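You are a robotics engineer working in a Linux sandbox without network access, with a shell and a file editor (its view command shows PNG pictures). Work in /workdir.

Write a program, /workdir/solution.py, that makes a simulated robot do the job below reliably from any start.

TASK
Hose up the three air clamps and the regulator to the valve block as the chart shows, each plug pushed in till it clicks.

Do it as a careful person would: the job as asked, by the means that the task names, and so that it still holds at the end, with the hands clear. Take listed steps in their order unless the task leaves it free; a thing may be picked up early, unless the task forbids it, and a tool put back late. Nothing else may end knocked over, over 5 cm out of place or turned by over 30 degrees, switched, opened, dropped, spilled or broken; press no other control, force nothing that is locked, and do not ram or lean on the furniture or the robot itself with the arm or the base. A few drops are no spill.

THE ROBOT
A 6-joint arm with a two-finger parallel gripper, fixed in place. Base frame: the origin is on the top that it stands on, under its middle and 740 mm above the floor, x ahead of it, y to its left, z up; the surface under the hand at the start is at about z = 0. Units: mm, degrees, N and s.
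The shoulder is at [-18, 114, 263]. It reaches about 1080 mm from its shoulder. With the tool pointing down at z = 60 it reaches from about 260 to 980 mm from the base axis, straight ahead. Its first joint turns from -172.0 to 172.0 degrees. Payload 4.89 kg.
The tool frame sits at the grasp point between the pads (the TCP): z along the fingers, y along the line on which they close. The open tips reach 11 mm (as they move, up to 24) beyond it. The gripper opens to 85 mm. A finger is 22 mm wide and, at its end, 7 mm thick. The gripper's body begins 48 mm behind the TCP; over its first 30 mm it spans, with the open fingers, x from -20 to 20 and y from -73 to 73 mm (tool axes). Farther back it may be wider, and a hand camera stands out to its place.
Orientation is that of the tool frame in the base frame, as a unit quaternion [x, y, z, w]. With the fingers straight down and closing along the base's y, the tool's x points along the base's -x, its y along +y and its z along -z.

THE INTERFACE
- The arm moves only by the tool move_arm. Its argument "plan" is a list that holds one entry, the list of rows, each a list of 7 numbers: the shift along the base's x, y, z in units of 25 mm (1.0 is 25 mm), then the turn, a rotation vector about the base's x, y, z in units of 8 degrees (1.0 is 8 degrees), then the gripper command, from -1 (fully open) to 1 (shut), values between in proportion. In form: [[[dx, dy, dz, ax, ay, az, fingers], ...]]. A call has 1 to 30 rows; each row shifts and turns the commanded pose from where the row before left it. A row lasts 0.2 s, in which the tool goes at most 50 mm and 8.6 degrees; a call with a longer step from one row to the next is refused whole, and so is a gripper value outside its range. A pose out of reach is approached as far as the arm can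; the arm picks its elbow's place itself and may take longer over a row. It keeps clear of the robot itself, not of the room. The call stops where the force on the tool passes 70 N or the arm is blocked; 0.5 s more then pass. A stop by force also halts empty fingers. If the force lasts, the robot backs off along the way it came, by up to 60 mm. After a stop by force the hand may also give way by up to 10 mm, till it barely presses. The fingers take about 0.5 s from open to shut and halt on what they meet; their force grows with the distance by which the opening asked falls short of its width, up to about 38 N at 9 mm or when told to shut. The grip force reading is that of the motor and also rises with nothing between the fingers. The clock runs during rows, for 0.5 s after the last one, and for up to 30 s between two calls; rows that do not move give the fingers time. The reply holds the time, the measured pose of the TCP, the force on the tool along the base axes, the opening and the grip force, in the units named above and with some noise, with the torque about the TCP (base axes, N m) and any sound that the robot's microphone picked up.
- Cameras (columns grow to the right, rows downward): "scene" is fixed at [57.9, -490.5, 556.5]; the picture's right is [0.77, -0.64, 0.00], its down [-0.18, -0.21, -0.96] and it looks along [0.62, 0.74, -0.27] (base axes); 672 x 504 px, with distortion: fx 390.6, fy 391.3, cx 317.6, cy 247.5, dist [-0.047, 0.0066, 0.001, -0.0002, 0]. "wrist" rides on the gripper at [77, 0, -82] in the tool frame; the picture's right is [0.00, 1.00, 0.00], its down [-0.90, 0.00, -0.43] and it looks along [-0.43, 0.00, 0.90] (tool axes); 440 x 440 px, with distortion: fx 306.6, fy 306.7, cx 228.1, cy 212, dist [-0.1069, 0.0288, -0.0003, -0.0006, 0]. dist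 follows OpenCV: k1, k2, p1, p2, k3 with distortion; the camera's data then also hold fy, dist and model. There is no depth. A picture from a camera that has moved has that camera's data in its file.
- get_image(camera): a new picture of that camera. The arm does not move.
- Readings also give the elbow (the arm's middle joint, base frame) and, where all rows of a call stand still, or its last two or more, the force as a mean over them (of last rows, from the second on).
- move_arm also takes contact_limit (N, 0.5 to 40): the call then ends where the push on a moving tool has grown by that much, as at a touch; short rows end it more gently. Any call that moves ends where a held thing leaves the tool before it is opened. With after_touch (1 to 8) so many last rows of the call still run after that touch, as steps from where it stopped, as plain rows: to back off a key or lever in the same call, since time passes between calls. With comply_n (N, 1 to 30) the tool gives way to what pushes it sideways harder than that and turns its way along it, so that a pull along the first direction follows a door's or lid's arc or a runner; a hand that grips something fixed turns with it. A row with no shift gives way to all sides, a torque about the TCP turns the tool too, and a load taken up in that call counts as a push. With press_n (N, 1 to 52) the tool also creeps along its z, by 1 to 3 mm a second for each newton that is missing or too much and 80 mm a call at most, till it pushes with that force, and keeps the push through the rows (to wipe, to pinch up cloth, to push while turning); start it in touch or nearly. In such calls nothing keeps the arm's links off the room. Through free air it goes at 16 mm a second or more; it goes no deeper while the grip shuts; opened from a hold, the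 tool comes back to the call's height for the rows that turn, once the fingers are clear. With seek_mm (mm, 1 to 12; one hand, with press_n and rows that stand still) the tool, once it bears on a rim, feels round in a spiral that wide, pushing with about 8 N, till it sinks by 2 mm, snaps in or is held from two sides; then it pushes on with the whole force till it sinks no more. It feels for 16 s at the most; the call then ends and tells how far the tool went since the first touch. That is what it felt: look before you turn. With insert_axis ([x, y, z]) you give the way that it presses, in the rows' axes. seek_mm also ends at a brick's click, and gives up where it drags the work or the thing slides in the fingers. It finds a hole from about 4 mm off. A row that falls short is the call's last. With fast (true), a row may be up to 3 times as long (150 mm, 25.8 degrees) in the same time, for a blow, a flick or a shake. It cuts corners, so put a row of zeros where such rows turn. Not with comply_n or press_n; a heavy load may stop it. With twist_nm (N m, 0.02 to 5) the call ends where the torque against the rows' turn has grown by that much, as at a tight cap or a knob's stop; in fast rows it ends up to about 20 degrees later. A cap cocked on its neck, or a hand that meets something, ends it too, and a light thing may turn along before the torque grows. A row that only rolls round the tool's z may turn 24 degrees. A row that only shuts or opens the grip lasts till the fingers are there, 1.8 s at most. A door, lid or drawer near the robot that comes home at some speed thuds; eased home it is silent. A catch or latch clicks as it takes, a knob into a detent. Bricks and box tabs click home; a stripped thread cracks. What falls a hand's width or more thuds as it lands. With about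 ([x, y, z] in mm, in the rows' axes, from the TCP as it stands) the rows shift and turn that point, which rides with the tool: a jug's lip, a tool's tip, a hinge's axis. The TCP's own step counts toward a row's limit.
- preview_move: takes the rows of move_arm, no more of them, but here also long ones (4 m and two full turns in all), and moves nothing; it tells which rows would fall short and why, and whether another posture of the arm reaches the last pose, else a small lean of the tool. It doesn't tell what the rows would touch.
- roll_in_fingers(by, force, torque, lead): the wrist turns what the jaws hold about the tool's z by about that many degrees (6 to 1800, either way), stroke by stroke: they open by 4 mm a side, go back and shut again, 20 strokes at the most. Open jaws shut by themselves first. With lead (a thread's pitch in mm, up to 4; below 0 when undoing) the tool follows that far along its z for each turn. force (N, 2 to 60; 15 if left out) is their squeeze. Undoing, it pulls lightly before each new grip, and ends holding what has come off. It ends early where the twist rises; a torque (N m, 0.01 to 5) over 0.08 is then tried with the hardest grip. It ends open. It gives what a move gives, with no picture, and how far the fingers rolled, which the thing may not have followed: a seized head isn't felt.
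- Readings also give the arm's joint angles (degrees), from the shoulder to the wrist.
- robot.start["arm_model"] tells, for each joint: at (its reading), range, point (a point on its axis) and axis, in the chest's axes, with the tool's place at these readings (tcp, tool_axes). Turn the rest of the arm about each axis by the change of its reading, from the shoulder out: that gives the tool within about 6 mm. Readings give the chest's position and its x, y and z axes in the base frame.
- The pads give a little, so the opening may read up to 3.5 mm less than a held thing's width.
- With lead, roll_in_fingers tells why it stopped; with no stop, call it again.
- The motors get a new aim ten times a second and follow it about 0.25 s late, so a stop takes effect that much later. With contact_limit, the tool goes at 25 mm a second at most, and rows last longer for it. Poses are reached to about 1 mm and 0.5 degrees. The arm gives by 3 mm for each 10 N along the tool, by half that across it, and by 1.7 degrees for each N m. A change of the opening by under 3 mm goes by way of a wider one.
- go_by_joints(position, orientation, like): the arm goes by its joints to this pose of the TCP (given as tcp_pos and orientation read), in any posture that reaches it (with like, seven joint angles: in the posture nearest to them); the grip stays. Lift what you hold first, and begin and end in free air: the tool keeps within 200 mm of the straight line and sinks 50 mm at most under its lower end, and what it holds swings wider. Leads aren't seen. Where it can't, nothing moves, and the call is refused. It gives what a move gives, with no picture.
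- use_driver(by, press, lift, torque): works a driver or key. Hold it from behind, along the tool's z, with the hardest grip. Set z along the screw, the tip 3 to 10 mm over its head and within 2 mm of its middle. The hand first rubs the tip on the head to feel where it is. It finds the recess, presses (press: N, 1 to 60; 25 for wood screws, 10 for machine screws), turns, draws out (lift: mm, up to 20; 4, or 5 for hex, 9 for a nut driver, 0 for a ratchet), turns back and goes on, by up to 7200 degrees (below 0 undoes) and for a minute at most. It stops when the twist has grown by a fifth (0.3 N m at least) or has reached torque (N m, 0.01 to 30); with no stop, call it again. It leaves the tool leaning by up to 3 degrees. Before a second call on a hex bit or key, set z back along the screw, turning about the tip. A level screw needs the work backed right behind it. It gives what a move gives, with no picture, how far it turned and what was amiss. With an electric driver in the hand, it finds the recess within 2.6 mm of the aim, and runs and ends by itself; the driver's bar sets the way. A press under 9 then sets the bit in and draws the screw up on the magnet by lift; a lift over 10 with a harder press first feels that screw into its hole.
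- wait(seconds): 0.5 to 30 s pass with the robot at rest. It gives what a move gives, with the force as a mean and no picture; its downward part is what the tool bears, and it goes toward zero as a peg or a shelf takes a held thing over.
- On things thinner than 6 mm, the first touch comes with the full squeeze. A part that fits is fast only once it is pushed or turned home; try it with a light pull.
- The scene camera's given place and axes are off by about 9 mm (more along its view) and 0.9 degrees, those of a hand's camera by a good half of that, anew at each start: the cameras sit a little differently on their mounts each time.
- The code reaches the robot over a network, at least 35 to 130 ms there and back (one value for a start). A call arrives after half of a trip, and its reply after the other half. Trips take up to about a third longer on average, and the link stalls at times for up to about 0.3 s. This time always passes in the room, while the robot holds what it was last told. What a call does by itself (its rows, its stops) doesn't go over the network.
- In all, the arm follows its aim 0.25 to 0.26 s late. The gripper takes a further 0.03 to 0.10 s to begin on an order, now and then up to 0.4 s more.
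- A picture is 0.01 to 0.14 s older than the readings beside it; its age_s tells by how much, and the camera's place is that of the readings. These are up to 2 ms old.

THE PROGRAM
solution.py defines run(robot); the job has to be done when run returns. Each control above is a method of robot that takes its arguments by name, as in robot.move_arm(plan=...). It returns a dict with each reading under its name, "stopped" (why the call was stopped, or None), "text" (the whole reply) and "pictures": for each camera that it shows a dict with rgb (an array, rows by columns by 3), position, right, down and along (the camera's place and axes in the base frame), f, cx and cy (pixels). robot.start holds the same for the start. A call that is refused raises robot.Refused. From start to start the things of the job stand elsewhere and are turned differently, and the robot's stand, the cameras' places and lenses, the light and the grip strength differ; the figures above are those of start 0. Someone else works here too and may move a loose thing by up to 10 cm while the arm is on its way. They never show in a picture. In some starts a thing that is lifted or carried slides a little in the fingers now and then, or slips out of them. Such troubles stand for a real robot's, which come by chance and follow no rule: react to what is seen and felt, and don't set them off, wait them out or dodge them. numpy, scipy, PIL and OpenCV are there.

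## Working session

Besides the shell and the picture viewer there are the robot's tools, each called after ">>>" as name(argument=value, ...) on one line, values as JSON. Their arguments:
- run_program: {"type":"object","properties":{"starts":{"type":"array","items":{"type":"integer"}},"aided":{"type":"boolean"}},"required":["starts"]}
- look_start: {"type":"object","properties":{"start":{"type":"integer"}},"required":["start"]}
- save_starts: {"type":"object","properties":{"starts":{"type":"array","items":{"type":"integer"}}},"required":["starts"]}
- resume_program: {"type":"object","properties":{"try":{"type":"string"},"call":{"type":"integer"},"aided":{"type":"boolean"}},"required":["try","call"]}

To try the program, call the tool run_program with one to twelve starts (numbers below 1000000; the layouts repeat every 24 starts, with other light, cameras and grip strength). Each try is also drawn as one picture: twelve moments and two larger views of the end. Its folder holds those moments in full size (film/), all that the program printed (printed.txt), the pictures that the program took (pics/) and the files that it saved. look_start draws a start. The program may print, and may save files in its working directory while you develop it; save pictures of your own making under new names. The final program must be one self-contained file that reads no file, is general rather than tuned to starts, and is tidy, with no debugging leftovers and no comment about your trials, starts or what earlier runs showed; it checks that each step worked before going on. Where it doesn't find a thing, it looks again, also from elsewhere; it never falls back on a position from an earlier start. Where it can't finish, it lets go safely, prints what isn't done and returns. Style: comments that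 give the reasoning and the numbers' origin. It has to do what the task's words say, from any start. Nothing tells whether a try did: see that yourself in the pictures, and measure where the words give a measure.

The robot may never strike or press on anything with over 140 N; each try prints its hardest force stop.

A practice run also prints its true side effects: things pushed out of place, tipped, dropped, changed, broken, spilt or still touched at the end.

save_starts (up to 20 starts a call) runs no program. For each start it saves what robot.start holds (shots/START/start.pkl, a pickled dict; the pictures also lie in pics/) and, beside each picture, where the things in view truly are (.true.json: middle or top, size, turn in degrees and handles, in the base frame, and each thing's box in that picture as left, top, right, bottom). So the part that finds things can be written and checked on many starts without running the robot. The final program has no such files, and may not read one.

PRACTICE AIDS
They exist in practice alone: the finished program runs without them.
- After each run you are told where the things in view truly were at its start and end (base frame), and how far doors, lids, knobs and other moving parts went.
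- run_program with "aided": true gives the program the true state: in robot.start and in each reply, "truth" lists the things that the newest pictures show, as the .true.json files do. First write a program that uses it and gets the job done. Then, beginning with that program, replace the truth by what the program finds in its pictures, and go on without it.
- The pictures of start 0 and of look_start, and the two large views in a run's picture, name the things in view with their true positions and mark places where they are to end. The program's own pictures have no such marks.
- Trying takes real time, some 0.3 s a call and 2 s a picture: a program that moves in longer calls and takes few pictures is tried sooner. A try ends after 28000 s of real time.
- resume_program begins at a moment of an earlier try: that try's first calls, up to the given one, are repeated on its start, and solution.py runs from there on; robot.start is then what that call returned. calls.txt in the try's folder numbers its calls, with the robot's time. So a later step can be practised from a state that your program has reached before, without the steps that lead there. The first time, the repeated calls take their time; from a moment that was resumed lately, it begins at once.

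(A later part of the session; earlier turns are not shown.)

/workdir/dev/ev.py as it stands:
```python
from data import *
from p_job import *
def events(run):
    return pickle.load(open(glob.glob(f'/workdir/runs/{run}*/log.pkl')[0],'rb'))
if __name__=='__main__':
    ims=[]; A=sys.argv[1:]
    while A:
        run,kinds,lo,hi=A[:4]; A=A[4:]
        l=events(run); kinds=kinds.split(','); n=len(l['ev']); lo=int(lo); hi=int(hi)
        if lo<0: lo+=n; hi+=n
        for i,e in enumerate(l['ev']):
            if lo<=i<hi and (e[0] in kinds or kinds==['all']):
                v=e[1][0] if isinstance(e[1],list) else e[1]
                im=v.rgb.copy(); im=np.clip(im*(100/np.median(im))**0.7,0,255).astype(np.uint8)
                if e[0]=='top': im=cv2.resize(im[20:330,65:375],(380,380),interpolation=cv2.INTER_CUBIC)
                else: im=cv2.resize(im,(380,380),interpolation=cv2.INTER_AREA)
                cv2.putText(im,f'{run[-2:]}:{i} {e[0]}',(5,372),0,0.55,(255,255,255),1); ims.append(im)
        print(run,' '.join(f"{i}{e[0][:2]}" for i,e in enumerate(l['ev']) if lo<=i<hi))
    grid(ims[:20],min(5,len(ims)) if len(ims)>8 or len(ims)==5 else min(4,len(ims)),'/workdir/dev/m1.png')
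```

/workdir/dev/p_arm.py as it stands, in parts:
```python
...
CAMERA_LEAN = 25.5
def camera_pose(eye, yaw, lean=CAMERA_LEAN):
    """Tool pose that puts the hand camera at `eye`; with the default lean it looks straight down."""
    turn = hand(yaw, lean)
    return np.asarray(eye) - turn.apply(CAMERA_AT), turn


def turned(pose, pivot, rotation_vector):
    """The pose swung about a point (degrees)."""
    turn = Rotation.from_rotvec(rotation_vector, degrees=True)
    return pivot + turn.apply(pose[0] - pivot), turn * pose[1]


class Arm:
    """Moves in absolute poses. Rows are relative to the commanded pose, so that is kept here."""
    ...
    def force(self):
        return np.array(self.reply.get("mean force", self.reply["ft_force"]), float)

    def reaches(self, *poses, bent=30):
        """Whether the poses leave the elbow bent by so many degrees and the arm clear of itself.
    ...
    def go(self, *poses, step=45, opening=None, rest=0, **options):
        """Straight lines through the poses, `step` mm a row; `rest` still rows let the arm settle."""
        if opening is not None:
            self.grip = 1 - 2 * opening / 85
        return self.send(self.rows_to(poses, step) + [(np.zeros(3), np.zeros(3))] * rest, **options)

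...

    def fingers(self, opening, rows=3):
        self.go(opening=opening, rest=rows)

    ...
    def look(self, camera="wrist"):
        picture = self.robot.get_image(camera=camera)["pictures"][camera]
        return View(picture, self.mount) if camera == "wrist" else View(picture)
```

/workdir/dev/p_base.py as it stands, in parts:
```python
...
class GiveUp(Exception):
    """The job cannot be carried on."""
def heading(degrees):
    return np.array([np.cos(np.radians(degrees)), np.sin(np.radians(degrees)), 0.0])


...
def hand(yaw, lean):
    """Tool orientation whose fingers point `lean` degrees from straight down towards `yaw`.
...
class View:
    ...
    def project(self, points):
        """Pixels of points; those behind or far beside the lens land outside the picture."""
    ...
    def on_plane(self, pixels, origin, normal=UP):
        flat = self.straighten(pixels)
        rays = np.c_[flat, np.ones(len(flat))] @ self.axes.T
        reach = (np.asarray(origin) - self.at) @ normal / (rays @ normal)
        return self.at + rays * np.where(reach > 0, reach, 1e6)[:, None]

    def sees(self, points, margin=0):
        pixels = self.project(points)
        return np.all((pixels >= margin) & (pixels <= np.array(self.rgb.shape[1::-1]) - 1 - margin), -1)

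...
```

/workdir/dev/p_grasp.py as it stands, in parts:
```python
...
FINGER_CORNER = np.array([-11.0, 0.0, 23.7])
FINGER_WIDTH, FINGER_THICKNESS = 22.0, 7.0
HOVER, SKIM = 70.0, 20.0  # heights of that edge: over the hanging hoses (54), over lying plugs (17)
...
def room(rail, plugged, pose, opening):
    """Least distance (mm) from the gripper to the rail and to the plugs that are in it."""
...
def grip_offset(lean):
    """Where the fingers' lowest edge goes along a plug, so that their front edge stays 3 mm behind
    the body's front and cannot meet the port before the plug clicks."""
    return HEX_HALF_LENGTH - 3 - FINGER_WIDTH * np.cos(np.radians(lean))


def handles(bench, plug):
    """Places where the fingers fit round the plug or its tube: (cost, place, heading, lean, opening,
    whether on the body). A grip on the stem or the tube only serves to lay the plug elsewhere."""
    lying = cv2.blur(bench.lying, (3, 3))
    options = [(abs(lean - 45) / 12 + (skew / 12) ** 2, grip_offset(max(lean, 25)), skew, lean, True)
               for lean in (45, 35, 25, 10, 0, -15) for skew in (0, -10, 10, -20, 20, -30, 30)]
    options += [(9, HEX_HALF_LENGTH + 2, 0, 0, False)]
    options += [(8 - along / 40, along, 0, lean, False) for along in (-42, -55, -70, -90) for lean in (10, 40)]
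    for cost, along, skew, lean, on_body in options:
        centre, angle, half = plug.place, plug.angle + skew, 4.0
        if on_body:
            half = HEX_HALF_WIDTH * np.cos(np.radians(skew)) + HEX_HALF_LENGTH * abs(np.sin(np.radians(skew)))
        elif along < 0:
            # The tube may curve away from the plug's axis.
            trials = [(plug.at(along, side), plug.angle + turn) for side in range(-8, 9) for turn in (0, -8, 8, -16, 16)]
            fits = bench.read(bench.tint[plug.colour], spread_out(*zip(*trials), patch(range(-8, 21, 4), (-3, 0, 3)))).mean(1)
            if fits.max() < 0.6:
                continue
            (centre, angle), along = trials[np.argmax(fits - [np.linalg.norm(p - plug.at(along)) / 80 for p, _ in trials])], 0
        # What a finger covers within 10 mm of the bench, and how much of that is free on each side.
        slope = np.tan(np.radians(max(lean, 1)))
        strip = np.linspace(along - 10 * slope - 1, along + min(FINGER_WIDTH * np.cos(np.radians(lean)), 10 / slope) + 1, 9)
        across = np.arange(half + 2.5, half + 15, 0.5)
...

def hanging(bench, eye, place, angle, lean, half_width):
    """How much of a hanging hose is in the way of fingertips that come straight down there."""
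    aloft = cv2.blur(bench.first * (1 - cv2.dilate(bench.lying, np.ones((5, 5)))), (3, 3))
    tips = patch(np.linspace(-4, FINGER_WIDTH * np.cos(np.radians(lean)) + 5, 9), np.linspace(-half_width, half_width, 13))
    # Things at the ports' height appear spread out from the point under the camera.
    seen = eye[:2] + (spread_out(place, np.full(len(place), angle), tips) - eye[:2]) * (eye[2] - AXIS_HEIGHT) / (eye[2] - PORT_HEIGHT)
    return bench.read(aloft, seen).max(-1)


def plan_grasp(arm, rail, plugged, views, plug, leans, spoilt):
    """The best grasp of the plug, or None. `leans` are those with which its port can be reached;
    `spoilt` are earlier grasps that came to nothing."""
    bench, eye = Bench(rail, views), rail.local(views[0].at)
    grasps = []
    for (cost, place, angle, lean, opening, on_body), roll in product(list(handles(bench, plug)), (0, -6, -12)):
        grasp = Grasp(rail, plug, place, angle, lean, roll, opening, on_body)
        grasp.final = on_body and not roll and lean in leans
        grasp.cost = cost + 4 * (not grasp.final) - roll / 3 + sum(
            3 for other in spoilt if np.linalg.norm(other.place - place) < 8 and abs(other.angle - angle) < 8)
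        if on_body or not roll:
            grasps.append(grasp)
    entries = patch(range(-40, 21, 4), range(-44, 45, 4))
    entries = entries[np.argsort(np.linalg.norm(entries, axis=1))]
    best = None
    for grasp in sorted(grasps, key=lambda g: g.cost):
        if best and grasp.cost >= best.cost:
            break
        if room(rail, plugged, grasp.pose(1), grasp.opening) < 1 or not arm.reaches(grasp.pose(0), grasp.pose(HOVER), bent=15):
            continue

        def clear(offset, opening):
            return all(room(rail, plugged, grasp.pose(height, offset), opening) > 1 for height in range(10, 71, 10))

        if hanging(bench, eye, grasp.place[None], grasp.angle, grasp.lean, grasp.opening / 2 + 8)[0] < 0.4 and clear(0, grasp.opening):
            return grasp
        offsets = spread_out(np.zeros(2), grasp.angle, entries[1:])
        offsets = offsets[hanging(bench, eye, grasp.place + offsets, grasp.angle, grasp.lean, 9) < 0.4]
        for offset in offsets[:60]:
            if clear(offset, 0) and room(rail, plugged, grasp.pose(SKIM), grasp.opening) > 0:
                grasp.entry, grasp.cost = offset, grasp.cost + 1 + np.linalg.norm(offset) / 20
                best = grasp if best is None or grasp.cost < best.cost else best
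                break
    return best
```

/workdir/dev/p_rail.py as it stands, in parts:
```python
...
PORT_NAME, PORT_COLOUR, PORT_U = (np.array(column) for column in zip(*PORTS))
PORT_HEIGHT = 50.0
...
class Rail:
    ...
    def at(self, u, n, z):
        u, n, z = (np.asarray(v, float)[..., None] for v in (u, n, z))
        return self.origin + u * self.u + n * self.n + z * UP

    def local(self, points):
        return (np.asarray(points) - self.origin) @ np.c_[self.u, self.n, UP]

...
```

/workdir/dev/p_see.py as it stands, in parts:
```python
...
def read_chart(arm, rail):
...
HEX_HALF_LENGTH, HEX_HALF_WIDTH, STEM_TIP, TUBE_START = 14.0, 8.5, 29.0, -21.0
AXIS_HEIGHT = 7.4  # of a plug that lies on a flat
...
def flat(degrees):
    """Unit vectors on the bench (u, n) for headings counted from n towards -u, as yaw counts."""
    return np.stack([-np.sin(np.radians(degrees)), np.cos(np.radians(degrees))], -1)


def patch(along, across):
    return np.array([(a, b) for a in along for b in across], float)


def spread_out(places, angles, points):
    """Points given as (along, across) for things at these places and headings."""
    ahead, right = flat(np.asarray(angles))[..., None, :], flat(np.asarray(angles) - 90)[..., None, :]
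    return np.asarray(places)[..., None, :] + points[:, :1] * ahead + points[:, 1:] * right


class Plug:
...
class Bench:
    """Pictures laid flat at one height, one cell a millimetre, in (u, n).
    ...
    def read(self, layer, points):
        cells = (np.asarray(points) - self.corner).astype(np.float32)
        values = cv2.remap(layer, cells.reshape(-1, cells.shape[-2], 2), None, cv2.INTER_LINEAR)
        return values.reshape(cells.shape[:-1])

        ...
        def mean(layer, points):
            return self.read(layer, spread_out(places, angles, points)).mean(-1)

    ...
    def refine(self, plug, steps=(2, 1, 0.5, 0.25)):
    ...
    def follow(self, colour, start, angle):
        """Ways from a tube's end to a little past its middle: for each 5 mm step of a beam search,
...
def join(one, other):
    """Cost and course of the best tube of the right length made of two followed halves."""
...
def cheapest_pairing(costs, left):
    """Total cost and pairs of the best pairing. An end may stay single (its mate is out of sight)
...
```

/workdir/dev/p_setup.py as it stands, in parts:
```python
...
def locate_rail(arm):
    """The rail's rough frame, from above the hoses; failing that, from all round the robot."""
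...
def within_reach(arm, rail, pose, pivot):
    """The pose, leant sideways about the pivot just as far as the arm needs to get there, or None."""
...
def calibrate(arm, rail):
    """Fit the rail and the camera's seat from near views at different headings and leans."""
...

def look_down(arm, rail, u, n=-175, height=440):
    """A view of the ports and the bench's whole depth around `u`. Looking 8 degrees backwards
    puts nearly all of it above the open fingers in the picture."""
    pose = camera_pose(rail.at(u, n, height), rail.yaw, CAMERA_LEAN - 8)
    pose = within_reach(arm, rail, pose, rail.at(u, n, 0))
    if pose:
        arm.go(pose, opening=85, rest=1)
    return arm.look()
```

```bash
cd /workdir/dev; python3 - <<'E'
s=open('p_arm.py').read()
s=s.replace('''    def fingers(self''','''    def relax(self, way):
        """After a push the aim lies deeper than the tool. Ease off, then take the aim from the tool."""
        for _ in range(4):
            push = -self.force() @ way
            if push < 2:
                break
            self.shift(-0.2 * push * way, rest=2)
        self.aim = self.pose()

    def fingers(self''')
open('p_arm.py','w').write(s)

s=open('p_setup.py').read()
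old=s[s.index('def look_down'):]
new='''def look_down(arm, rail, u, n=-175, height=440):
    """A view of the ports and the bench's whole depth around `u`. Looking 8 degrees backwards
    puts nearly all of it above the open fingers in the picture."""
    for nearer in (0, 30, 60, 90, 120):
        middle = u + np.sign(100 - u) * nearer
        pose = camera_pose(rail.at(middle, n, height), rail.yaw, CAMERA_LEAN - 8)
        pose = within_reach(arm, rail, pose, rail.at(middle, n, 0))
        if pose:
            arm.go(pose, opening=85, rest=2)
            break
    return arm.look()
'''
open('p_setup.py','w').write(s.replace(old,new))

s=open('p_grasp.py').read()
s=s.replace('''stays 3 mm behind''','''stays 4 mm behind''').replace('HEX_HALF_LENGTH - 3 - F','HEX_HALF_LENGTH - 4 - F')
s=s.replace('for along in (-42, -55, -70, -90) for','for along in (-42, -55, -70, -90, -110, -130, -150) for')
s=s.replace('for side in range(-8, 9) for turn','for side in np.linspace(-1, 1, 21) * along / 6 for turn')
old=s[s.index('def hanging('):s.index('    bench, eye = Bench')]
new='''def depth_under(span, places):
    """How far (mm) places on the bench lie inside the V in which a hose hangs between two ports.
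    Seen from above, its legs turn inwards 55 mm from the face and meet at 205 mm."""
    left, right = PORT_U[list(span)]
    u, n = np.moveaxis(np.asarray(places, float), -1, 0)
    return (right - left) / 2 * np.minimum((n + 205) / 150, 1) - abs(u - (left + right) / 2)


def hanging(bench, eye, outward):
    """A test of how much hanging hose is in the way of fingertips that come straight down at given
    places. With `outward` (1 or -1) they are also to pass on that side of any hose near by."""
    aloft = cv2.blur(bench.first * (1 - cv2.dilate(bench.lying, np.ones((5, 5)))), (3, 3))
    if outward:
        aloft = cv2.dilate(aloft, np.ones((1, 46)), anchor=(0 if outward > 0 else 45, 0))

    def test(places, grasp, half_width):
        tips = patch(np.linspace(-4, FINGER_WIDTH * np.cos(np.radians(grasp.lean)) + 5, 9), np.linspace(-half_width, half_width, 13))
        tips = spread_out(places, np.full(len(places), grasp.angle), tips)
        # Things at the ports' height appear spread out from the point under the camera.
        return bench.read(aloft, eye[:2] + (tips - eye[:2]) * (eye[2] - AXIS_HEIGHT) / (eye[2] - PORT_HEIGHT)).max(-1)

    return test


def plan_grasp(arm, rail, plugged, views, plug, leans, spoilt, keep_out, outward):
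    """The best grasp of the plug, or None. `leans` are those with which its port can be reached,
    `spoilt` earlier grasps that came to nothing, `keep_out` the spans that it must not be lifted
    from, since its hose would then hook round theirs."""
'''
s=s.replace(old,new)
s=s.replace('''        if on_body or not roll:
''','''        if (on_body or not roll) and all(depth_under(span, place) < (35 if on_body else -10) for span in keep_out):
''')
s=s.replace('''    best = None
    for grasp in sorted''','''    near = any(depth_under(span, plug.place) > -30 for span in keep_out)
    in_the_way, best = hanging(bench, eye, outward * near), None
    for grasp in sorted''')
s=s.replace("hanging(bench, eye, grasp.place[None], grasp.angle, grasp.lean, grasp.opening / 2 + 8)","in_the_way(grasp.place[None], grasp, grasp.opening / 2 + 8)")
s=s.replace("hanging(bench, eye, grasp.place + offsets, grasp.angle, grasp.lean, 9)","in_the_way(grasp.place + offsets, grasp, 9)")
s=s.replace("range(-44, 45, 4))","range(-56, 57, 4))")
open('p_grasp.py','w').write(s)
E
cat > p_job.py <<'E'
from p_grasp import *  #DEV
import pickle  #DEV
LOG = {'ev': []}  #DEV
def note(*a):  #DEV
    LOG['ev'].append(a)  #DEV
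def save():  #DEV
    for e in LOG['ev']:  #DEV
        for v in (e[1] if isinstance(e[1], list) else [e[1]]): v.__dict__.pop('tints', None)  #DEV
    pickle.dump(LOG, open('log.pkl', 'wb'))  #DEV

CARRY = 68.0  # the fingers' lowest edge on the way to a port: the held plug clears those at 59
PULL_LIMIT = 7.0  # N; a plug comes out of its port at about 9


class Survey:
    """The bench from high up: the loose plugs and how their tubes run."""

    def __init__(self, rail, views):
        self.rail, self.views = rail, views
        self.bench, self.flat = Bench(rail, views[:1]), Bench(rail, views)
        self.plugs = {}
        for colour in COLOURS:
            self.plugs[colour] = self.flat.plugs(colour)

    def tube_costs(self, colour, ports=()):
        """For each two ends (the loose plugs, then the ports) the cost of a tube between them."""
        plugs, view, rail = self.plugs[colour], self.views[0], self.rail
        ends = [(plug.at(TUBE_START), plug.angle + 180) for plug in plugs]
        for port in ports:
            seen_at = view.on_plane(view.project(rail.at(PORT_U[port], -37, PORT_HEIGHT)), rail.at(0, 0, AXIS_HEIGHT))
            ends.append((rail.local(seen_at)[0, :2], 180))
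        ways = [self.bench.follow(colour, *end) for end in ends]
        costs = np.zeros((len(ends), len(ends)))
        for i, j in combinations(range(len(ends)), 2):
            # A loose hose springs back to its U, so its ends are seldom far apart.
            apart = np.linalg.norm(ends[i][0] - ends[j][0])
            costs[i, j] = costs[j, i] = join(ways[i], ways[j])[0] + apart / (40 if j >= len(plugs) else 25)
        return costs

    def hoses(self, colour):
        """The loose hoses whose two plugs are in sight, each with its left plug first."""
        plugs = self.plugs[colour]
        hoses = [[plugs[i], plugs[j]] for i, j in cheapest_pairing(self.tube_costs(colour), list(range(len(plugs))))[1]]
        return [sorted(hose, key=lambda plug: plug.place @ (flat(hose[0].angle - 90) + flat(hose[1].angle - 90))) for hose in hoses]

    def mate(self, port):
        """The loose plug at the other end of the hose that is in this port, or None."""
        plugs, costs = self.plugs[PORT_COLOUR[port]], self.tube_costs(PORT_COLOUR[port], [port])
        others = range(len(plugs))
        totals = [costs[-1, k] + cheapest_pairing(costs, [i for i in others if i != k])[0] for k in others]
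        print('  mate', *[(p, round(t), round(c)) for p, t, c in zip(plugs, totals, costs[-1]) if t < min(totals) + 40])  #DEV
        return plugs[np.argmin(totals)] if plugs and costs[-1, np.argmin(totals)] < 60 else None

    def empty_ports(self):
        """The ports that are in sight and hold no plug."""
        level, empty = Bench(self.rail, self.views, PORT_HEIGHT), set()
        for port, u in enumerate(PORT_U):
            body = spread_out((u, -17), 0, patch(np.linspace(-6, 6, 5), (-5, 0, 5)))
            if sum(view.sees(self.rail.at(*body.T, PORT_HEIGHT), 5).all() for view in self.views) == len(self.views):
                if level.read(level.tint[PORT_COLOUR[port]], body).mean() < 0.6:
                    empty.add(port)
        return empty


class Job:
    def __init__(self, robot):
        self.arm = Arm(robot)
        self.rail = calibrate(self.arm, locate_rail(self.arm))
        self.spans = read_chart(self.arm, self.rail)
        self.plugged = set()
        self.floor = 1.0  # the bench's height as the fingers feel it, in the rail's frame
        self.spoilt = []
        LOG.update(rail=self.rail, mount=self.arm.mount)  #DEV

    def corner(self):
        """Where the fingers' lowest edge is: (u, n, height over the bench)."""
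        place, turn = self.arm.pose()
        return self.rail.local(place + turn.apply(FINGER_CORNER)) - self.floor * UP

    def rise(self, height=130):
        """Straight up from among the hoses, and back from the ports."""
        _, n, z = self.corner()
        if z < height:
            self.arm.shift((height - z) * UP - np.clip(n + 45, 0, 15) * self.rail.n, step=25)

    def done(self):
        return [span for span in self.spans if set(span) <= self.plugged]

    # Looking

    def survey(self, u):
        """Look the bench over round `u`, and strike off the plugs that have come out."""
        self.rise()
        views = [look_down(self.arm, self.rail, u + aside, n) for aside, n in [(-80, -215), (80, -215), (0, -165)]][::-1]
        survey = Survey(self.rail, views)
        lost = self.plugged & survey.empty_ports()
        if lost: print('  LOST', lost)  #DEV
        self.plugged -= lost
        note('top', views, set(self.plugged), survey.plugs)  #DEV
        return survey

    def inspect(self, plug, behind=5):
        """Three near views of a plug and its place in them, or None if it is not there any more."""
        rail, angle = self.rail, np.clip(plug.angle, -35, 35)
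        ahead, right = heading(rail.yaw + angle), heading(rail.yaw + angle - 90)
        for lean, roll in product((45, 35, 25, 10, 0), (0, -10, -20, 10, 20)):
            # With the camera 200 mm over the plug, the open fingers stay above the hanging hoses.
            eye = rail.at(*plug.at(-behind), 215)
            poses = [turned(camera_pose(eye + shift, rail.yaw + angle, lean), eye * [1, 1, 0], roll * ahead)
                     for shift in (0, -35 * right - 22 * ahead, 35 * right - 22 * ahead)]
            if self.arm.reaches(*poses, bent=15) and all(room(rail, (), pose, 85) > 5 for pose in poses):
                break
        else:
            return None
        views = []
        for pose in poses[::-1]:
            self.arm.go(pose, opening=85, rest=2)
            views.insert(0, self.arm.look())
        near = [found for found in Bench(rail, views).plugs(plug.colour) if np.linalg.norm(found.place - plug.place) < 14]
        note('hover', views, plug, near, set(self.plugged))  #DEV
        return (views, max(near, key=lambda found: found.score)) if near else None

    def find_grasp(self, plug, port, to_plug_in=True):
        """Look closely at a plug that is meant for this port and plan how to take it."""
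        keep_out = [(a, b) for a, b in self.done() if not a < port < b]
        outward = np.sign(port - np.mean(keep_out)) if keep_out else 0
        leans = [lean for lean in (45, 35, 25) if self.port_roll(port, lean) is not None] if to_plug_in else []
        buried = any(depth_under(span, plug.place) > 35 for span in keep_out)
        for behind in (70, 110) if buried else (5, 70):
            seen = self.inspect(plug, behind)
            grasp = seen and plan_grasp(self.arm, self.rail, self.plugged, *seen, leans, self.spoilt, keep_out, outward)
            if not grasp: print('  no grasp', plug, seen and seen[1])  #DEV
            if grasp or not seen:
                return grasp
        return None

    # Taking and laying down

    def height_of(self, grasp):
        return (self.arm.pose()[0] - grasp.pose(self.floor)[0])[2]

    def holding(self, grasp):
        return self.arm.reply["opening"] > (13 if grasp.on_body else 3.5)

    def pick(self, grasp):
        """Carry out a grasp and raise the plug over the lying ones. False if it came up empty."""
        arm, parting = self.arm, grasp.entry.any()

        def pose(height, offset=0.0):
            return grasp.pose(self.floor + height, offset)

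        arm.go(pose(HOVER + 10, grasp.entry), opening=0 if parting else grasp.opening, rest=3)
        down = arm.go(pose(SKIM, grasp.entry), step=5, contact_limit=12)
        if down and parting:
            down = arm.go(pose(SKIM), step=5, contact_limit=PULL_LIMIT)
            arm.fingers(grasp.opening * down)
        if down and arm.go(pose(6), step=3, contact_limit=12):
            arm.go(pose(-4), step=1, contact_limit=4)
            if abs(self.height_of(grasp)) < 2 and not grasp.roll:
                self.floor += self.height_of(grasp) / 2
                arm.shift(0.8 * UP, rest=1)
            else:
                # Hoses that lean on the fingers can feel like the bench.
                arm.go(pose(0.8), step=1.5, contact_limit=12)
        grasp.height = self.height_of(grasp)
        f = arm.force()  #DEV
        low = down and grasp.height < 11
        if low:
            arm.fingers(0, 4)
        width = arm.reply["opening"]
        # The body is 17 mm across its corners and 15 across its flats; stem and tube are 8.
        held = low and (13.5 < width < 20 if grasp.on_body else 3.5 < width < 13)
        grasp.final = grasp.final and grasp.height < 3 and width < 18.2
        print(f"{arm.reply['clock']:.0f} pick", grasp.plug, grasp, f"h{grasp.height:.1f} f{np.linalg.norm(f):.0f} w{width}", '' if held else 'MISS', '' if grasp.final else 'move')  #DEV
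        if not held:
            note('miss', arm.look())  #DEV
            if low:
                arm.fingers(grasp.opening)
            self.spoilt.append(grasp)
            arm.go(pose(max(SKIM, grasp.height), grasp.entry * (not down)), pose(max(SKIM, grasp.height), grasp.entry),
                   pose(CARRY, grasp.entry), step=12)
            return False
        arm.go(pose(SKIM), step=10)
        return self.holding(grasp)

    def lift(self, grasp):
        """Take the held plug up the way the fingers came, and out from under the plugged ones."""
        way_out = grasp.entry
        if any(abs(PORT_U[port] - grasp.plug.at(20)[0]) < 35 for port in self.plugged):
            way_out = way_out - [0, max(0, grasp.plug.at(STEM_TIP)[1] + way_out[1] + 42)]
        return self.arm.go(*(grasp.pose(self.floor + height, way_out) for height in (SKIM + 4, CARRY)), step=12)

    def lay_down(self, grasp, survey, port, tether=None, outward=0, partner=None):
        """Lay the held plug where there is room and from where it can go to its port unhooked."""
        rail, plug = self.rail, grasp.plug
        places = plug.place + patch(range(-150, 151, 8), range(-100, 101, 8))
        places = places[(places[:, 1] < -45) & (places[:, 1] > -215) & (places[:, 0] > -260)]
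        angles = np.full(len(places), plug.angle / 3)
        costs = np.linalg.norm(places - plug.place, axis=1) / 100 + np.maximum(places[:, 0] - 390, 0) / 15
        if tether is None:
            costs += np.maximum(places[:, 1] + 80, 0) / 30
        else:
            # The plugged leg runs straight back for 235 mm; the free one swings round its end.
            leg = places - (PORT_U[tether], -235)
            angles = np.degrees(np.arctan2(-leg[:, 0], leg[:, 1]))
            costs += abs(np.linalg.norm(leg, axis=1) - 215) / 8 + abs(leg[:, 0] - 165 * np.sign(port - tether)) / 25
        if partner is not None:
            # Keep to its own side of its hose's other plug, or the hose twists.
            inner_port, other = partner
            costs += np.maximum(45 - outward * (places[:, 0] - other.place[0]), 0) / 10
            if inner_port is not None:
                costs += np.maximum(170 - outward * (places[:, 0] - PORT_U[inner_port]), 0) / 8
        for a, b in self.done():
            if not a < port < b or depth_under((a, b), grasp.place) < 0:
                costs += np.maximum(depth_under((a, b), places) + 30, 0) / 5
            else:
                costs += np.maximum(20 - depth_under((a, b), places), 0) / 5
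        around = spread_out(places, angles, patch(range(-45, 36, 5), range(-30, 31, 5)))
        costs += 20 * survey.bench.read(survey.flat.any, around).mean(1)
        offset = np.array([[(grasp.place - plug.place) @ flat(plug.angle - side) for side in (0, 90)]])
        for k in np.argsort(costs)[:80]:
            spot, angle = spread_out(places[k], angles[k], offset)[0], grasp.angle + angles[k] - plug.angle
            low, high = (grasp.pose(self.floor + height, place=spot, angle=angle) for height in (1.5, CARRY))
            if self.arm.reaches(low, high, bent=15) and room(rail, self.plugged, low, 24) > 3:
                print('  lay', places[k].round(), round(angles[k]), round(costs[k], 1))  #DEV
                self.arm.go((low[0] + self.corner()[2] * UP, low[1]), step=5, contact_limit=PULL_LIMIT)
                break
        self.let_go()

    def let_go(self):
        """Set down what is held right where it is, and leave upwards."""
        place, turn = self.arm.aim
        self.arm.go((place - (self.corner()[2] - 1.5) * UP, turn), step=4, contact_limit=8)
        self.arm.fingers(self.arm.reply["opening"] + 9)
        self.arm.shift((CARRY - self.corner()[2]) * UP, step=15)

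    # Plugging in

    def port_pose(self, port, lean, roll, gap, lift=0.0):
        """Pose that holds a plug level with the port, its tip `gap` from the face."""
        rail, u = self.rail, PORT_U[port]
        turn = hand(rail.yaw, lean)
        axis = self.floor + PORT_HEIGHT + lift
        corner = rail.at(u, -gap - STEM_TIP + grip_offset(lean), axis - AXIS_HEIGHT + 0.8)
        return turned((corner - turn.apply(FINGER_CORNER), turn), rail.at(u, 0, axis), roll * rail.n)

    def port_roll(self, port, lean):
        """The least roll about the plug with which the arm gets to the port, or None."""
        for roll in (0, -5, -10, -15, -20, -25, -30, 10, 20):
            poses = [self.port_pose(port, lean, roll, gap, lift) for gap, lift in [(8, 0), (-15, 0), (12, 25)]]
            if self.arm.reaches(*poses[:2]) and self.arm.reaches(poses[2], bent=18) and room(self.rail, self.plugged - {port}, poses[1], 24) > -1:
                return roll
        return None

    def push(self, *poses, **options):
        """Press along the port's axis. True if the plug clicked."""
        heard = len(self.arm.sounds)
        self.arm.go(*poses, insert_axis=[float(x) for x in self.rail.n], **options)
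        self.arm.relax(self.rail.n)
        return any("snap" in sound for sound in self.arm.sounds[heard:])

    def press_home(self, port):
        """For a stem that is in its port but has not clicked: rock it in, then with a new grip further back."""
        arm, rail = self.arm, self.rail
        for regrip in (0, 6):
            if regrip:
                arm.fingers(24)
                arm.shift(-regrip * rail.n, step=3, rest=1)
                arm.fingers(0, 4)
            here = arm.aim
            rocking = [turned(here, rail.port(port), 2.5 * way) for way in (UP, rail.u, -UP, -rail.u)]
            if self.push(*rocking, here, step=2, rest=8, press_n=30):
                return True
        return False

    def insert(self, grasp, port):
        """Carry the held plug to the port and push it home. False if it did not click."""
        arm, rail = self.arm, self.rail
        roll = self.port_roll(port, grasp.lean)
        above, before = (self.port_pose(port, grasp.lean, roll, gap, lift) for gap, lift in [(12, 25), (8, 0)])
        if not (self.lift(grasp) and arm.go(above, step=5, contact_limit=PULL_LIMIT) and arm.go(before, step=8, rest=2)):
            print('  carry stopped', arm.reply['stopped'], self.corner().round()); note('stuck', arm.look())  #DEV
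            return False
        view, expected = arm.look(), np.array([PORT_U[port], -8 - STEM_TIP])
        seen = Bench(rail, [view], PORT_HEIGHT).refine(Plug(PORT_COLOUR[port], expected, 0))
        miss = seen.place - expected
        note('hand', view, port, seen)  #DEV
        msg = f"  {PORT_NAME[port]} r{roll} seen {miss.round(1)} {seen.angle:.0f} s{seen.score:.2f} f{np.linalg.norm(arm.force()):.1f}"  #DEV
        if seen.score < 0.5 or abs(seen.angle) > 15 or not self.holding(grasp):
            print(msg, 'BAD')  #DEV
            return False
        place, turn = turned(arm.aim, rail.at(*seen.place, PORT_HEIGHT), -seen.angle * UP)
        touching = place - miss[0] * rail.u + (8 - miss[1]) * rail.n + (grasp.height - 0.8) * UP
        for width in (5, 9):
            arm.go((touching - 4 * rail.n, turn), step=5, rest=1)
            clicked = self.push(rest=29, press_n=20, seek_mm=width)
            depth = (arm.pose()[0] - touching) @ rail.n
            msg += f" | {(rail.local(arm.pose()[0]) - rail.local(touching)).round(1)} {clicked}"  #DEV
            if not clicked and depth > 5:
                clicked = self.press_home(port)
                msg += f" home {clicked}"  #DEV
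            if clicked or not self.holding(grasp):
                break
            note('stuck', arm.look())  #DEV
            arm.shift(-(depth + 6) * rail.n, step=5)
            if depth > 5:
                break
        print(msg)  #DEV
        if clicked:
            arm.fingers(25)
            arm.shift(28 * UP - 10 * rail.n, step=12)
            self.plugged.add(port)
        return clicked

    # The whole job

    def bring(self, plug, port, survey, to_plug_in=True, **where):
        """Take a plug to its port or, if it cannot be gripped well enough for that, to a better place."""
        grasp = self.find_grasp(plug, port, to_plug_in)
        if not grasp:
            return False
        if self.pick(grasp):
            if grasp.final and not self.insert(grasp, port):
                self.spoilt.append(grasp)
                if self.holding(grasp):
                    self.arm.go((self.arm.aim[0] + (CARRY - self.corner()[2]) * UP - 25 * self.rail.n, self.arm.aim[1]), step=10)
                    self.lay_down(grasp, survey, port, **where)
            elif not grasp.final:
                self.lay_down(grasp, survey, port, **where)
        return True

    def first_end(self, span, port, outer_first, attempt):
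        """Work towards getting one end of a loose hose into this port."""
        other, middle = sum(span) - port, PORT_U[list(span)].mean()
        outward = np.sign(other - port)
        survey = self.survey(middle + (0, -60, 60)[attempt % 3] + 60 * outward * (not outer_first))
        hoses = survey.hoses(PORT_COLOUR[port])
        if not hoses:
            print('  no hose', survey.plugs)  #DEV
            return
        plug, mate = min(hoses, key=lambda hose: abs(np.mean([p.place[0] for p in hose]) - middle))[::int(outward)]
        aside = dict(outward=outward, partner=(None if outer_first else port, plug))
        # A free end less than 150 mm aside would be drawn in under the plugs that are already in.
        crowded = outward * (mate.place[0] - PORT_U[port]) < 150 or any(depth_under(s, mate.place) > 0 for s in self.done())
        if not outer_first and crowded and attempt < 3 and self.bring(mate, other, survey, False, **aside):
            return
        if not self.bring(plug, port, survey, outward=-outward, partner=(None, mate)):
            self.bring(mate, other, survey, False, **aside)

    def second_end(self, span, attempt):
        tether, port = span if span[0] in self.plugged else span[::-1]
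        survey = self.survey(PORT_U[tether] + np.sign(port - tether) * (90, 30, 150)[attempt % 3])
        plug = tether in self.plugged and survey.mate(tether)
        if plug:
            self.bring(plug, port, survey, tether=tether)

    def connect(self, span, first, outer_first, ends=2):
        for attempt in range(9):
            missing = set(span) - self.plugged
            if len(missing) <= 2 - ends:
                return
            if len(missing) == 2:
                self.first_end(span, first, outer_first, attempt)
            else:
                self.second_end(span, attempt)
            save()  #DEV
        raise GiveUp(f"stuck at {span}")

    def run(self):
        def overlaps(span):
            return sum(a < span[1] and span[0] < b for a, b in self.spans)

        core = sorted(sorted(self.spans, key=overlaps)[-2:])
        centre = PORT_U[np.ravel(core)].mean()
        firsts = core[0][0], core[1][1]
        for span, port in zip(core, firsts):
            self.connect(span, port, True, ends=1)
        survey = self.survey(centre)
        mates = [survey.mate(port) for port in firsts]
        if all(mates) and abs(mates[1].place[0] - PORT_U[core[0][1]]) < abs(mates[0].place[0] - PORT_U[core[1][0]]):
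            core, firsts = core[::-1], firsts[::-1]
        for span, port in zip(core, firsts):
            self.connect(span, port, True)
        for span in sorted(set(self.spans) - set(core), key=lambda span: abs(PORT_U[list(span)].mean() - centre)):
            self.connect(span, min(span, key=lambda port: abs(PORT_U[port] - centre)), False)


def run(robot):
    job = Job(robot)
    try:
        job.run()
    except GiveUp as reason:
        print('GAVE UP', reason)
    for u in (250, 0):
        job.survey(u)
    print('RESULT', len(job.plugged), job.arm.reply['clock'], [s for s in job.arm.sounds if s != 'snap'])
    save()  #DEV
E
cat > ../solution.py <<'E'
import sys, io, traceback, contextlib; sys.path.insert(0,'/workdir/dev')
import p_job
def run(robot):
    with open('out.txt','w',buffering=1) as f, contextlib.redirect_stdout(f):
        try: p_job.run(robot)
        except Exception: traceback.print_exc(file=f); p_job.save()
    print(open('out.txt').read().splitlines()[-1])
E
python3 -c "import p_job"
```

```text
(no output)
```

>>> run_program(starts=[29,30,33,34])

```text
start 29: the program ran to its end; ended at 287 s after 205 calls; force stops 0; side effects: none; picture: runs/016_start29/film.png
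truly, at the start (base frame, mm): red air hose middle [372.0, 135.0, 4.0]; red hose plug middle [248.0, 171.0, 8.0], turned 64.0 degrees; red hose plug middle [269.0, 213.0, 8.0], turned 64.0 degrees; blue air hose middle [423.0, 344.0, 4.0]; blue hose plug middle [300.0, 302.0, 8.0], turned 98.0 degrees; blue hose plug middle [294.0, 349.0, 8.0], turned 98.0 degrees; yellow air hose middle [458.0, 438.0, 4.0]; yellow hose plug middle [329.0, 447.0, 8.0], turned 75.0 degrees; yellow hose plug middle [341.0, 493.0, 8.0], turned 75.0 degrees; blue air hose middle [387.0, 542.0, 4.0]; blue hose plug middle [262.0, 511.0, 8.0], turned 93.0 degrees; blue hose plug middle [259.0, 558.0, 8.0], turned 93.0 degrees; yellow air hose middle [417.0, 631.0, 4.0]; yellow hose plug middle [289.0, 644.0, 8.0], turned 74.0 degrees; yellow hose plug middle [302.0, 689.0, 8.0], turned 74.0 degrees; blue air hose middle [401.0, 748.0, 4.0]
truly, at the end (base frame, mm): red air hose middle [372.0, 135.0, 4.0]; red hose plug middle [248.0, 171.0, 8.0], turned 64.0 degrees; red hose plug middle [269.0, 213.0, 8.0], turned 64.0 degrees; blue air hose middle [423.0, 344.0, 4.0]; blue hose plug middle [300.0, 302.0, 8.0], turned 98.0 degrees; blue hose plug middle [294.0, 349.0, 8.0], turned 98.0 degrees; yellow air hose middle [458.0, 438.0, 4.0]; yellow hose plug middle [329.0, 447.0, 8.0], turned 75.0 degrees; yellow hose plug middle [341.0, 493.0, 8.0], turned 75.0 degrees; blue air hose middle [330.0, 602.0, 39.0]; blue hose plug middle [219.0, 478.0, 50.0], turned 91.0 degrees; blue hose plug middle [219.0, 726.0, 50.0], turned 89.0 degrees; yellow air hose middle [329.0, 638.0, 36.0]; yellow hose plug middle [219.0, 514.0, 50.0], turned 90.0 degrees; yellow hose plug middle [219.0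, 763.0, 50.0], turned 89.0 degrees; blue air hose middle [401.0, 748.0, 4.0]
RESULT 4 287.2 []

start 30: the program ran to its end; ended at 336 s after 263 calls; force stops 0; side effects: none; picture: runs/016_start30/film.png
truly, at the start (base frame, mm): red air hose middle [195.0, -299.0, 4.0]; red hose plug middle [158.0, -176.0, 8.0], turned 6.0 degrees; red hose plug middle [204.0, -171.0, 8.0], turned 6.0 degrees; blue air hose middle [334.0, -353.0, 4.0]; blue hose plug middle [334.0, -224.0, 8.0], turned -10.0 degrees; blue hose plug middle [380.0, -232.0, 8.0], turned -10.0 degrees; yellow air hose middle [471.0, -336.0, 4.0]; yellow hose plug middle [430.0, -214.0, 8.0], turned 8.0 degrees; yellow hose plug middle [476.0, -207.0, 8.0], turned 8.0 degrees; blue air hose middle [591.0, -310.0, 7.0]; blue hose plug middle [540.0, -190.0, 8.0], turned 14.0 degrees; blue hose plug middle [584.0, -183.0, 8.0], turned 14.0 degrees; yellow air hose middle [654.0, -344.0, 6.0]; yellow hose plug middle [654.0, -217.0, 8.0], turned -12.0 degrees; yellow hose plug middle [703.0, -223.0, 8.0], turned -12.0 degrees; blue air hose middle [796.0, -364.0, 4.0]
truly, at the end (base frame, mm): red air hose middle [195.0, -299.0, 4.0]; red hose plug middle [158.0, -176.0, 8.0], turned 6.0 degrees; red hose plug middle [204.0, -171.0, 8.0], turned 6.0 degrees; blue air hose middle [334.0, -353.0, 4.0]; blue hose plug middle [334.0, -224.0, 8.0], turned -10.0 degrees; blue hose plug middle [380.0, -232.0, 8.0], turned -10.0 degrees; yellow air hose middle [470.0, -336.0, 4.0]; yellow hose plug middle [430.0, -214.0, 8.0], turned 8.0 degrees; yellow hose plug middle [476.0, -207.0, 8.0], turned 8.0 degrees; blue air hose middle [550.0, -251.0, 29.0]; blue hose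 plug middle [478.0, -119.0, 50.0], turned 0.0 degrees; blue hose plug middle [615.0, -137.0, 8.0], turned 6.0 degrees; yellow air hose middle [686.0, -247.0, 18.0]; yellow hose plug middle [638.0, -136.0, 9.0], turned -22.0 degrees; blue air hose middle [796.0, -364.0, 4.0]; blue hose plug middle [760.0, -240.0, 8.0], turned 6.0 degrees
RESULT 2 335.6 []

start 33: the program ran to its end; ended at 829 s after 484 calls; force stops 0; side effects: none; picture: runs/016_start33/film.png
truly, at the start (base frame, mm): red air hose middle [323.0, 105.0, 4.0]; red hose plug middle [195.0, 116.0, 8.0], turned 75.0 degrees; red hose plug middle [207.0, 161.0, 8.0], turned 75.0 degrees; blue air hose middle [364.0, 202.0, 4.0]; blue hose plug middle [241.0, 242.0, 8.0], turned 61.0 degrees; blue hose plug middle [264.0, 283.0, 8.0], turned 61.0 degrees; yellow air hose middle [349.0, 388.0, 4.0]; yellow hose plug middle [231.0, 336.0, 8.0], turned 103.0 degrees; yellow hose plug middle [220.0, 382.0, 8.0], turned 103.0 degrees; blue air hose middle [385.0, 491.0, 4.0]; blue hose plug middle [257.0, 483.0, 8.0], turned 83.0 degrees; blue hose plug middle [262.0, 530.0, 8.0], turned 83.0 degrees; yellow air hose middle [364.0, 598.0, 4.0]; yellow hose plug middle [237.0, 572.0, 8.0], turned 91.0 degrees; yellow hose plug middle [237.0, 619.0, 8.0], turned 91.0 degrees; blue air hose middle [410.0, 687.0, 4.0]
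truly, at the end (base frame, mm): red air hose middle [323.0, 105.0, 4.0]; red hose plug middle [195.0, 116.0, 8.0], turned 75.0 degrees; red hose plug middle [207.0, 161.0, 8.0], turned 75.0 degrees; blue air hose middle [311.0, 462.0, 26.0]; blue hose plug middle [241.0, 328.0, 8.0], turned 141.0 degrees; blue hose plug middle [167.0, 500.0, 50.0], turned 90.0 degrees; yellow air hose middle [282.0, 429.0, 36.0]; yellow hose plug middle [167.0, 323.0, 50.0], turned 91.0 degrees; yellow hose plug middle [167.0, 536.0, 50.0], turned 90.0 degrees; blue air hose middle [276.0, 552.0, 32.0]; blue hose plug middle [167.0, 428.0, 50.0], turned 91.0 degrees; blue hose plug middle [167.0, 676.0, 50.0], turned 89.0 degrees; yellow air hose middle [275.0, 588.0, 30.0]; yellow hose plug middle [167.0, 464.0, 50.0], turned 91.0 degrees; blue air hose middle [283.0, 670.0, 34.0]; blue hose plug middle [167.0, 572.0, 50.0], turned 91.0 degrees
RESULT 11 829.2 []

start 34: the program ran to its end; ended at 324 s after 263 calls; force stops 0; side effects: none; picture: runs/016_start34/film.png
truly, at the start (base frame, mm): red air hose middle [228.0, -313.0, 4.0]; red hose plug middle [224.0, -184.0, 8.0], turned -9.0 degrees; red hose plug middle [270.0, -191.0, 8.0], turned -9.0 degrees; blue air hose middle [302.0, -301.0, 4.0]; blue hose plug middle [320.0, -173.0, 8.0], turned -19.0 degrees; blue hose plug middle [365.0, -188.0, 8.0], turned -19.0 degrees; yellow air hose middle [441.0, -288.0, 4.0]; yellow hose plug middle [435.0, -159.0, 8.0], turned -8.0 degrees; yellow hose plug middle [481.0, -165.0, 8.0], turned -8.0 degrees; blue air hose middle [547.0, -253.0, 6.0]; blue hose plug middle [531.0, -125.0, 8.0], turned -2.0 degrees; blue hose plug middle [561.0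, -128.0, 8.0], turned 3.0 degrees; yellow air hose middle [602.0, -250.0, 6.0]; yellow hose plug middle [615.0, -122.0, 8.0], turned -17.0 degrees; yellow hose plug middle [656.0, -132.0, 8.0], turned -15.0 degrees; blue air hose middle [727.0, -308.0, 4.0]
truly, at the end (base frame, mm): red air hose middle [228.0, -313.0, 4.0]; red hose plug middle [224.0, -184.0, 8.0], turned -9.0 degrees; red hose plug middle [270.0, -191.0, 8.0], turned -9.0 degrees; blue air hose middle [302.0, -301.0, 4.0]; blue hose plug middle [320.0, -173.0, 8.0], turned -19.0 degrees; blue hose plug middle [365.0, -188.0, 8.0], turned -19.0 degrees; yellow air hose middle [441.0, -288.0, 4.0]; yellow hose plug middle [435.0, -159.0, 8.0], turned -8.0 degrees; yellow hose plug middle [481.0, -165.0, 8.0], turned -8.0 degrees; blue air hose middle [547.0, -201.0, 21.0]; blue hose plug middle [478.0, -69.0, 50.0], turned 0.0 degrees; blue hose plug middle [612.0, -90.0, 9.0], turned 7.0 degrees; yellow air hose middle [683.0, -197.0, 31.0]; yellow hose plug middle [635.0, -86.0, 8.0], turned -23.0 degrees; yellow hose plug middle [763.0, -69.0, 50.0], turned 0.0 degrees; blue air hose middle [727.0, -308.0, 4.0]
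RESULT 2 324.3 []
```

```bash
cd /workdir/dev; for s in 29 30 33 34; do echo == $s; grep -v "^cal" ../runs/016_start$s/out.txt | cut -c1-150 | awk '!(/no grasp|mate|no hose/ && c++>5 && 0)' | uniq | head -$([ $s = 33 ] && echo 48 || echo 13); done; python3 ev.py 016_start29 top,hover 9 16 016_start30 top,hover 6 9 016_start34 top,hover 6 9 016_start33 top -40 -4
```

```text
== 29
46 pick b(68,-56,4|0.99) [body a-6 l45 y0 r0 o30 e[0. 0.] c0.0] h1.7 f1 w17.3  
  1A r0 seen [ 1.5 -0.8] -2 s0.89 f0.6 | [ 0.8 18.4  0.4] True
90 pick y(246,-96,-17|1.00) [body a-6 l45 y0 r0 o30 e[0. 0.] c0.0] h0.3 f1 w17.2  
  ORANGE OPEN r0 seen [1.8 2. ] 2 s0.97 f0.5 | [ 0.7 17.8  0.8] True
  mate (b(119,-28,-16|0.98), 26, 6)
  mate (y(209,-57,34|0.99), 24, 7)
  mate (b(119,-29,-16|0.98), 27, 5)
142 pick b(118,-30,-16|0.99) [body a-6 l45 y0 r0 o30 e[0. 0.] c0.0] h1.1 f1 w17.3  
  ORANGE CLOSE r0 seen [2.  2.2] -2 s0.96 f0.4 | [ 1.  17.9  0.2] True
  mate (y(209,-56,34|0.99), 17, 9)
192 pick y(209,-57,35|1.00) [body a-6 l45 y0 r0 o30 e[0. 0.] c0.0] h1.5 f1 w17.3  
  1B r0 seen [ 0.5 -1. ] 1 s0.97 f0.6 | [-0.1 15.7  0.1] True
  no hose {'red': [], 'blue': [b(362,-77,-16|0.97)], 'yellow': [y(460,-95,2|0.99), y(412,-97,4|0.98), y(50,-134,-16|0.98)]}
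== 30
51 pick b(99,-83,14|1.00) [body a-6 l45 y0 r0 o30 e[0. 0.] c0.0] h0.8 f1 w17.8  
  1A r0 seen [0. 0.] 2 s0.91 f0.8 | [-0.3 17.1  0.7] True
98 pick y(243,-134,-46|1.00) [body a-6 l45 y0 r0 o30 e[0. 0.] c0.0] h0.3 f1 w17.1  
  ORANGE OPEN r0 seen [1.5 3. ] -1 s0.98 f0.3 | [ 1.7 19.4  1.2] True
  mate (b(172,-29,4|0.89), 38, 16)
  mate (y(196,-26,-24|0.95), 36, 12)
  mate (y(195,-27,-25|0.96), 35, 10)
  no grasp y(195,-27,-25|0.96) y(195,-28,-25|0.99)
  no grasp y(195,-27,-25|0.96) y(197,-26,-24|0.96)
  mate (y(195,-26,-25|0.96), 48, 11)
  no grasp y(195,-26,-25|0.96) y(195,-28,-25|0.99)
  no grasp y(195,-26,-25|0.96) y(196,-26,-24|0.96)
  mate (y(196,-26,-24|0.95), 37, 12)
== 33
47 pick b(91,-102,-8|1.00) [body a-6 l45 y0 r0 o30 e[0. 0.] c0.0] h0.7 f1 w17.4  
STOP None True [183.  428.   67.5] [192. 428.  68.] [40.3, 29.7, 0.0, 118.4, 111.6, 62.3, 32.3]
  1A r0 seen [-0.5 -0.8] 2 s0.93 f0.2 | [-0.8  5.1 -0.2] False home True
111 pick y(228,-82,0|1.00) [body a-6 l45 y0 r0 o30 e[0. 0.] c0.0] h1.0 f1 w17.2  
STOP None True [183.  713.2  68.4] [192. 713.  69.] [57.6, 54.8, 0.0, 69.5, 96.4, 53.5, 48.1]
  ORANGE OPEN r0 seen [0.5 2. ] 0 s0.97 f0.5 | [0.1 7.5 0. ] False home True
  mate (b(152,-58,-36|0.98), 40, 7)
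  mate (y(433,-54,-5|0.98), 47, 18) (y(187,-70,42|0.99), 24, 7)
  mate (b(152,-58,-35|0.98), 46, 7)
187 pick b(152,-59,-37|1.00) [body a-6 l45 y0 r0 o30 e[0. 0.] c0.0] h1.2 f1 w17.3  
  ORANGE CLOSE r0 seen [ 1.  -2.8] -2 s0.95 f0.5 | [ 0.7 16.1  0.9] True
  mate (y(433,-54,-5|0.98), 41, 19) (y(187,-70,42|0.99), 19, 9)
240 pick y(188,-70,40|1.00) [body a-6 l45 y0 r0 o30 e[0. 0.] c0.0] h1.1 f0 w17.5  
  1B r0 seen [0.2 1. ] 3 s0.94 f0.8 | [-1.   3.7 -0.7] False | [-0.3 17.7  0.9] True
303 pick b(314,-128,-20|1.00) [body a-6 l45 y0 r0 o30 e[0. 0.] c0.0] h0.9 f1 w16.9  
  3A r0 seen [3.  3.8] -2 s0.95 f0.3 | [ 2.7 18.6  0.4] True
  mate (b(354,-128,-56|0.98), 9, 9)
352 pick b(352,-128,-56|1.00) [body a-6 l45 y0 r0 o30 e[0. 0.] c0.0] h-0.1 f1 w16.5  
STOP None True [183.6 777.   67.4] [192. 777.  68.] [60.1, 62.8, 0.0, 53.4, 90.2, 52.8, 51.5]
  WHITE CLOSE r0 seen [-0.5  1. ] 0 s0.97 f0.6 | [-1.6  6.8 -0.4] False home True
  no hose {'red': [], 'blue': [], 'yellow': [y(433,-54,-5|0.98)]}
436 pick y(387,-50,-7|0.98) [body a-6 l45 y0 r0 o30 e[ 7. -9.] c1.6] h1.0 f2 w17.6  
  3B r0 seen [-0.5  0. ] 0 s0.95 f0.4 | [-1.1  5.  -0.3] False | [-1.1 17.4  0.7] True
  mate (y(-8,-64,9|0.82), 1798, 1798)
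  mate (y(-10,-64,14|0.98), 1741, 1721)
  mate (y(377,-85,-46|0.71), 14, 14)
520 pick y(374,-86,-50|0.97) [body a-6 l45 y0 r0 o30 e[ 3. -3.] c1.2] h0.6 f2 w16.9  
STOP None True [184.  813.1  67.9] [192. 813.  68.] [61.3, 68.6, 0.0, 41.5, 84.9, 52.4, 52.3]
  WHITE OPEN r0 seen [-0.5  2. ] 0 s0.96 f0.3 | [-1.   7.  -1.2] False home True
591 pick y(-10,-65,14|1.00) [body a-6 l45 y0 r0 o30 e[0. 0.] c0.0] h0.9 f2 w17.1  
  2B r0 seen [-2.5 -1. ] 0 s0.98 f0.4 | [-3.  17.   0.9] True
  mate (y(-22,-81,50|0.98), 7, 7)
640 pick y(-20,-82,49|1.00) [body a-6 l45 y0 r0 o30 e[0. 0.] c0.0] h1.1 f1 w17.3  
  GREEN OPEN r0 seen [-1.   0.2] 2 s0.95 f0.4 | [-1.8  5.  -0.5] False | [-1.2 17.7  0.6] True
706 pick b(-111,-109,-27|1.00) [body a-6 l45 y0 r0 o30 e[0. 0.] c0.0] h0.7 f0 w17.3  
STOP None True [183.  500.1  67.5] [192. 500.  68.] [46.2, 35.4, 0.0, 107.7, 108.6, 59.3, 36.8]
  2A r0 seen [1. 2.] 0 s0.94 f0.3 | [-0.3  5.9 -0.9] False home True
  mate
GAVE UP stuck at (1, 6)
RESULT 11 829.2 []
== 34
49 pick b(88,-68,-2|1.00) [body a-6 l45 y0 r0 o28 e[0. 0.] c0.5] h0.7 f1 w17.1  
  1A r0 seen [0. 0.] 0 s0.97 f0.2 | [-0.4 19.9  0.9] True
94 pick y(212,-80,-38|1.00) [body a-6 l45 y0 r0 o30 e[0. 0.] c0.0] h-0.1 f2 w17.5  
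  ORANGE OPEN r0 seen [-1.2  0. ] 1 s0.95 f0.7 | [-1.5 19.   0.7] True
  mate (b(169,-31,8|0.94), 57, 13)
  mate (y(191,-28,-20|0.97), 39, 15)
  mate (y(192,-28,-22|0.98), 37, 13)
  no grasp y(192,-28,-22|0.98) y(192,-29,-22|1.00)
  no grasp y(192,-28,-22|0.98) y(192,-28,-20|0.99)
  mate (y(191,-28,-22|0.98), 38, 14)
  no grasp y(191,-28,-22|0.98) y(192,-29,-22|1.00)
  no grasp y(191,-28,-22|0.98) y(192,-28,-20|0.99)
  mate (y(191,-28,-20|0.97), 39, 15)
016_start29 9ha 10to 11ho 12ha 13to 14to 15to
016_start30 6to 7to 8ho
016_start34 6to 7to 8ho
016_start33 11ho 12ha 13st 14to 15ho 16ha 17to 18ho 19ha 20to 21to 22to 23ho 24ha 25st 26to 27to 28to 29ho 30ha 31to 32ho 33ha 34to 35ho 36ha 37st 38to 39ho 40ha 41to 42to 43to 44to 45to 46to
```

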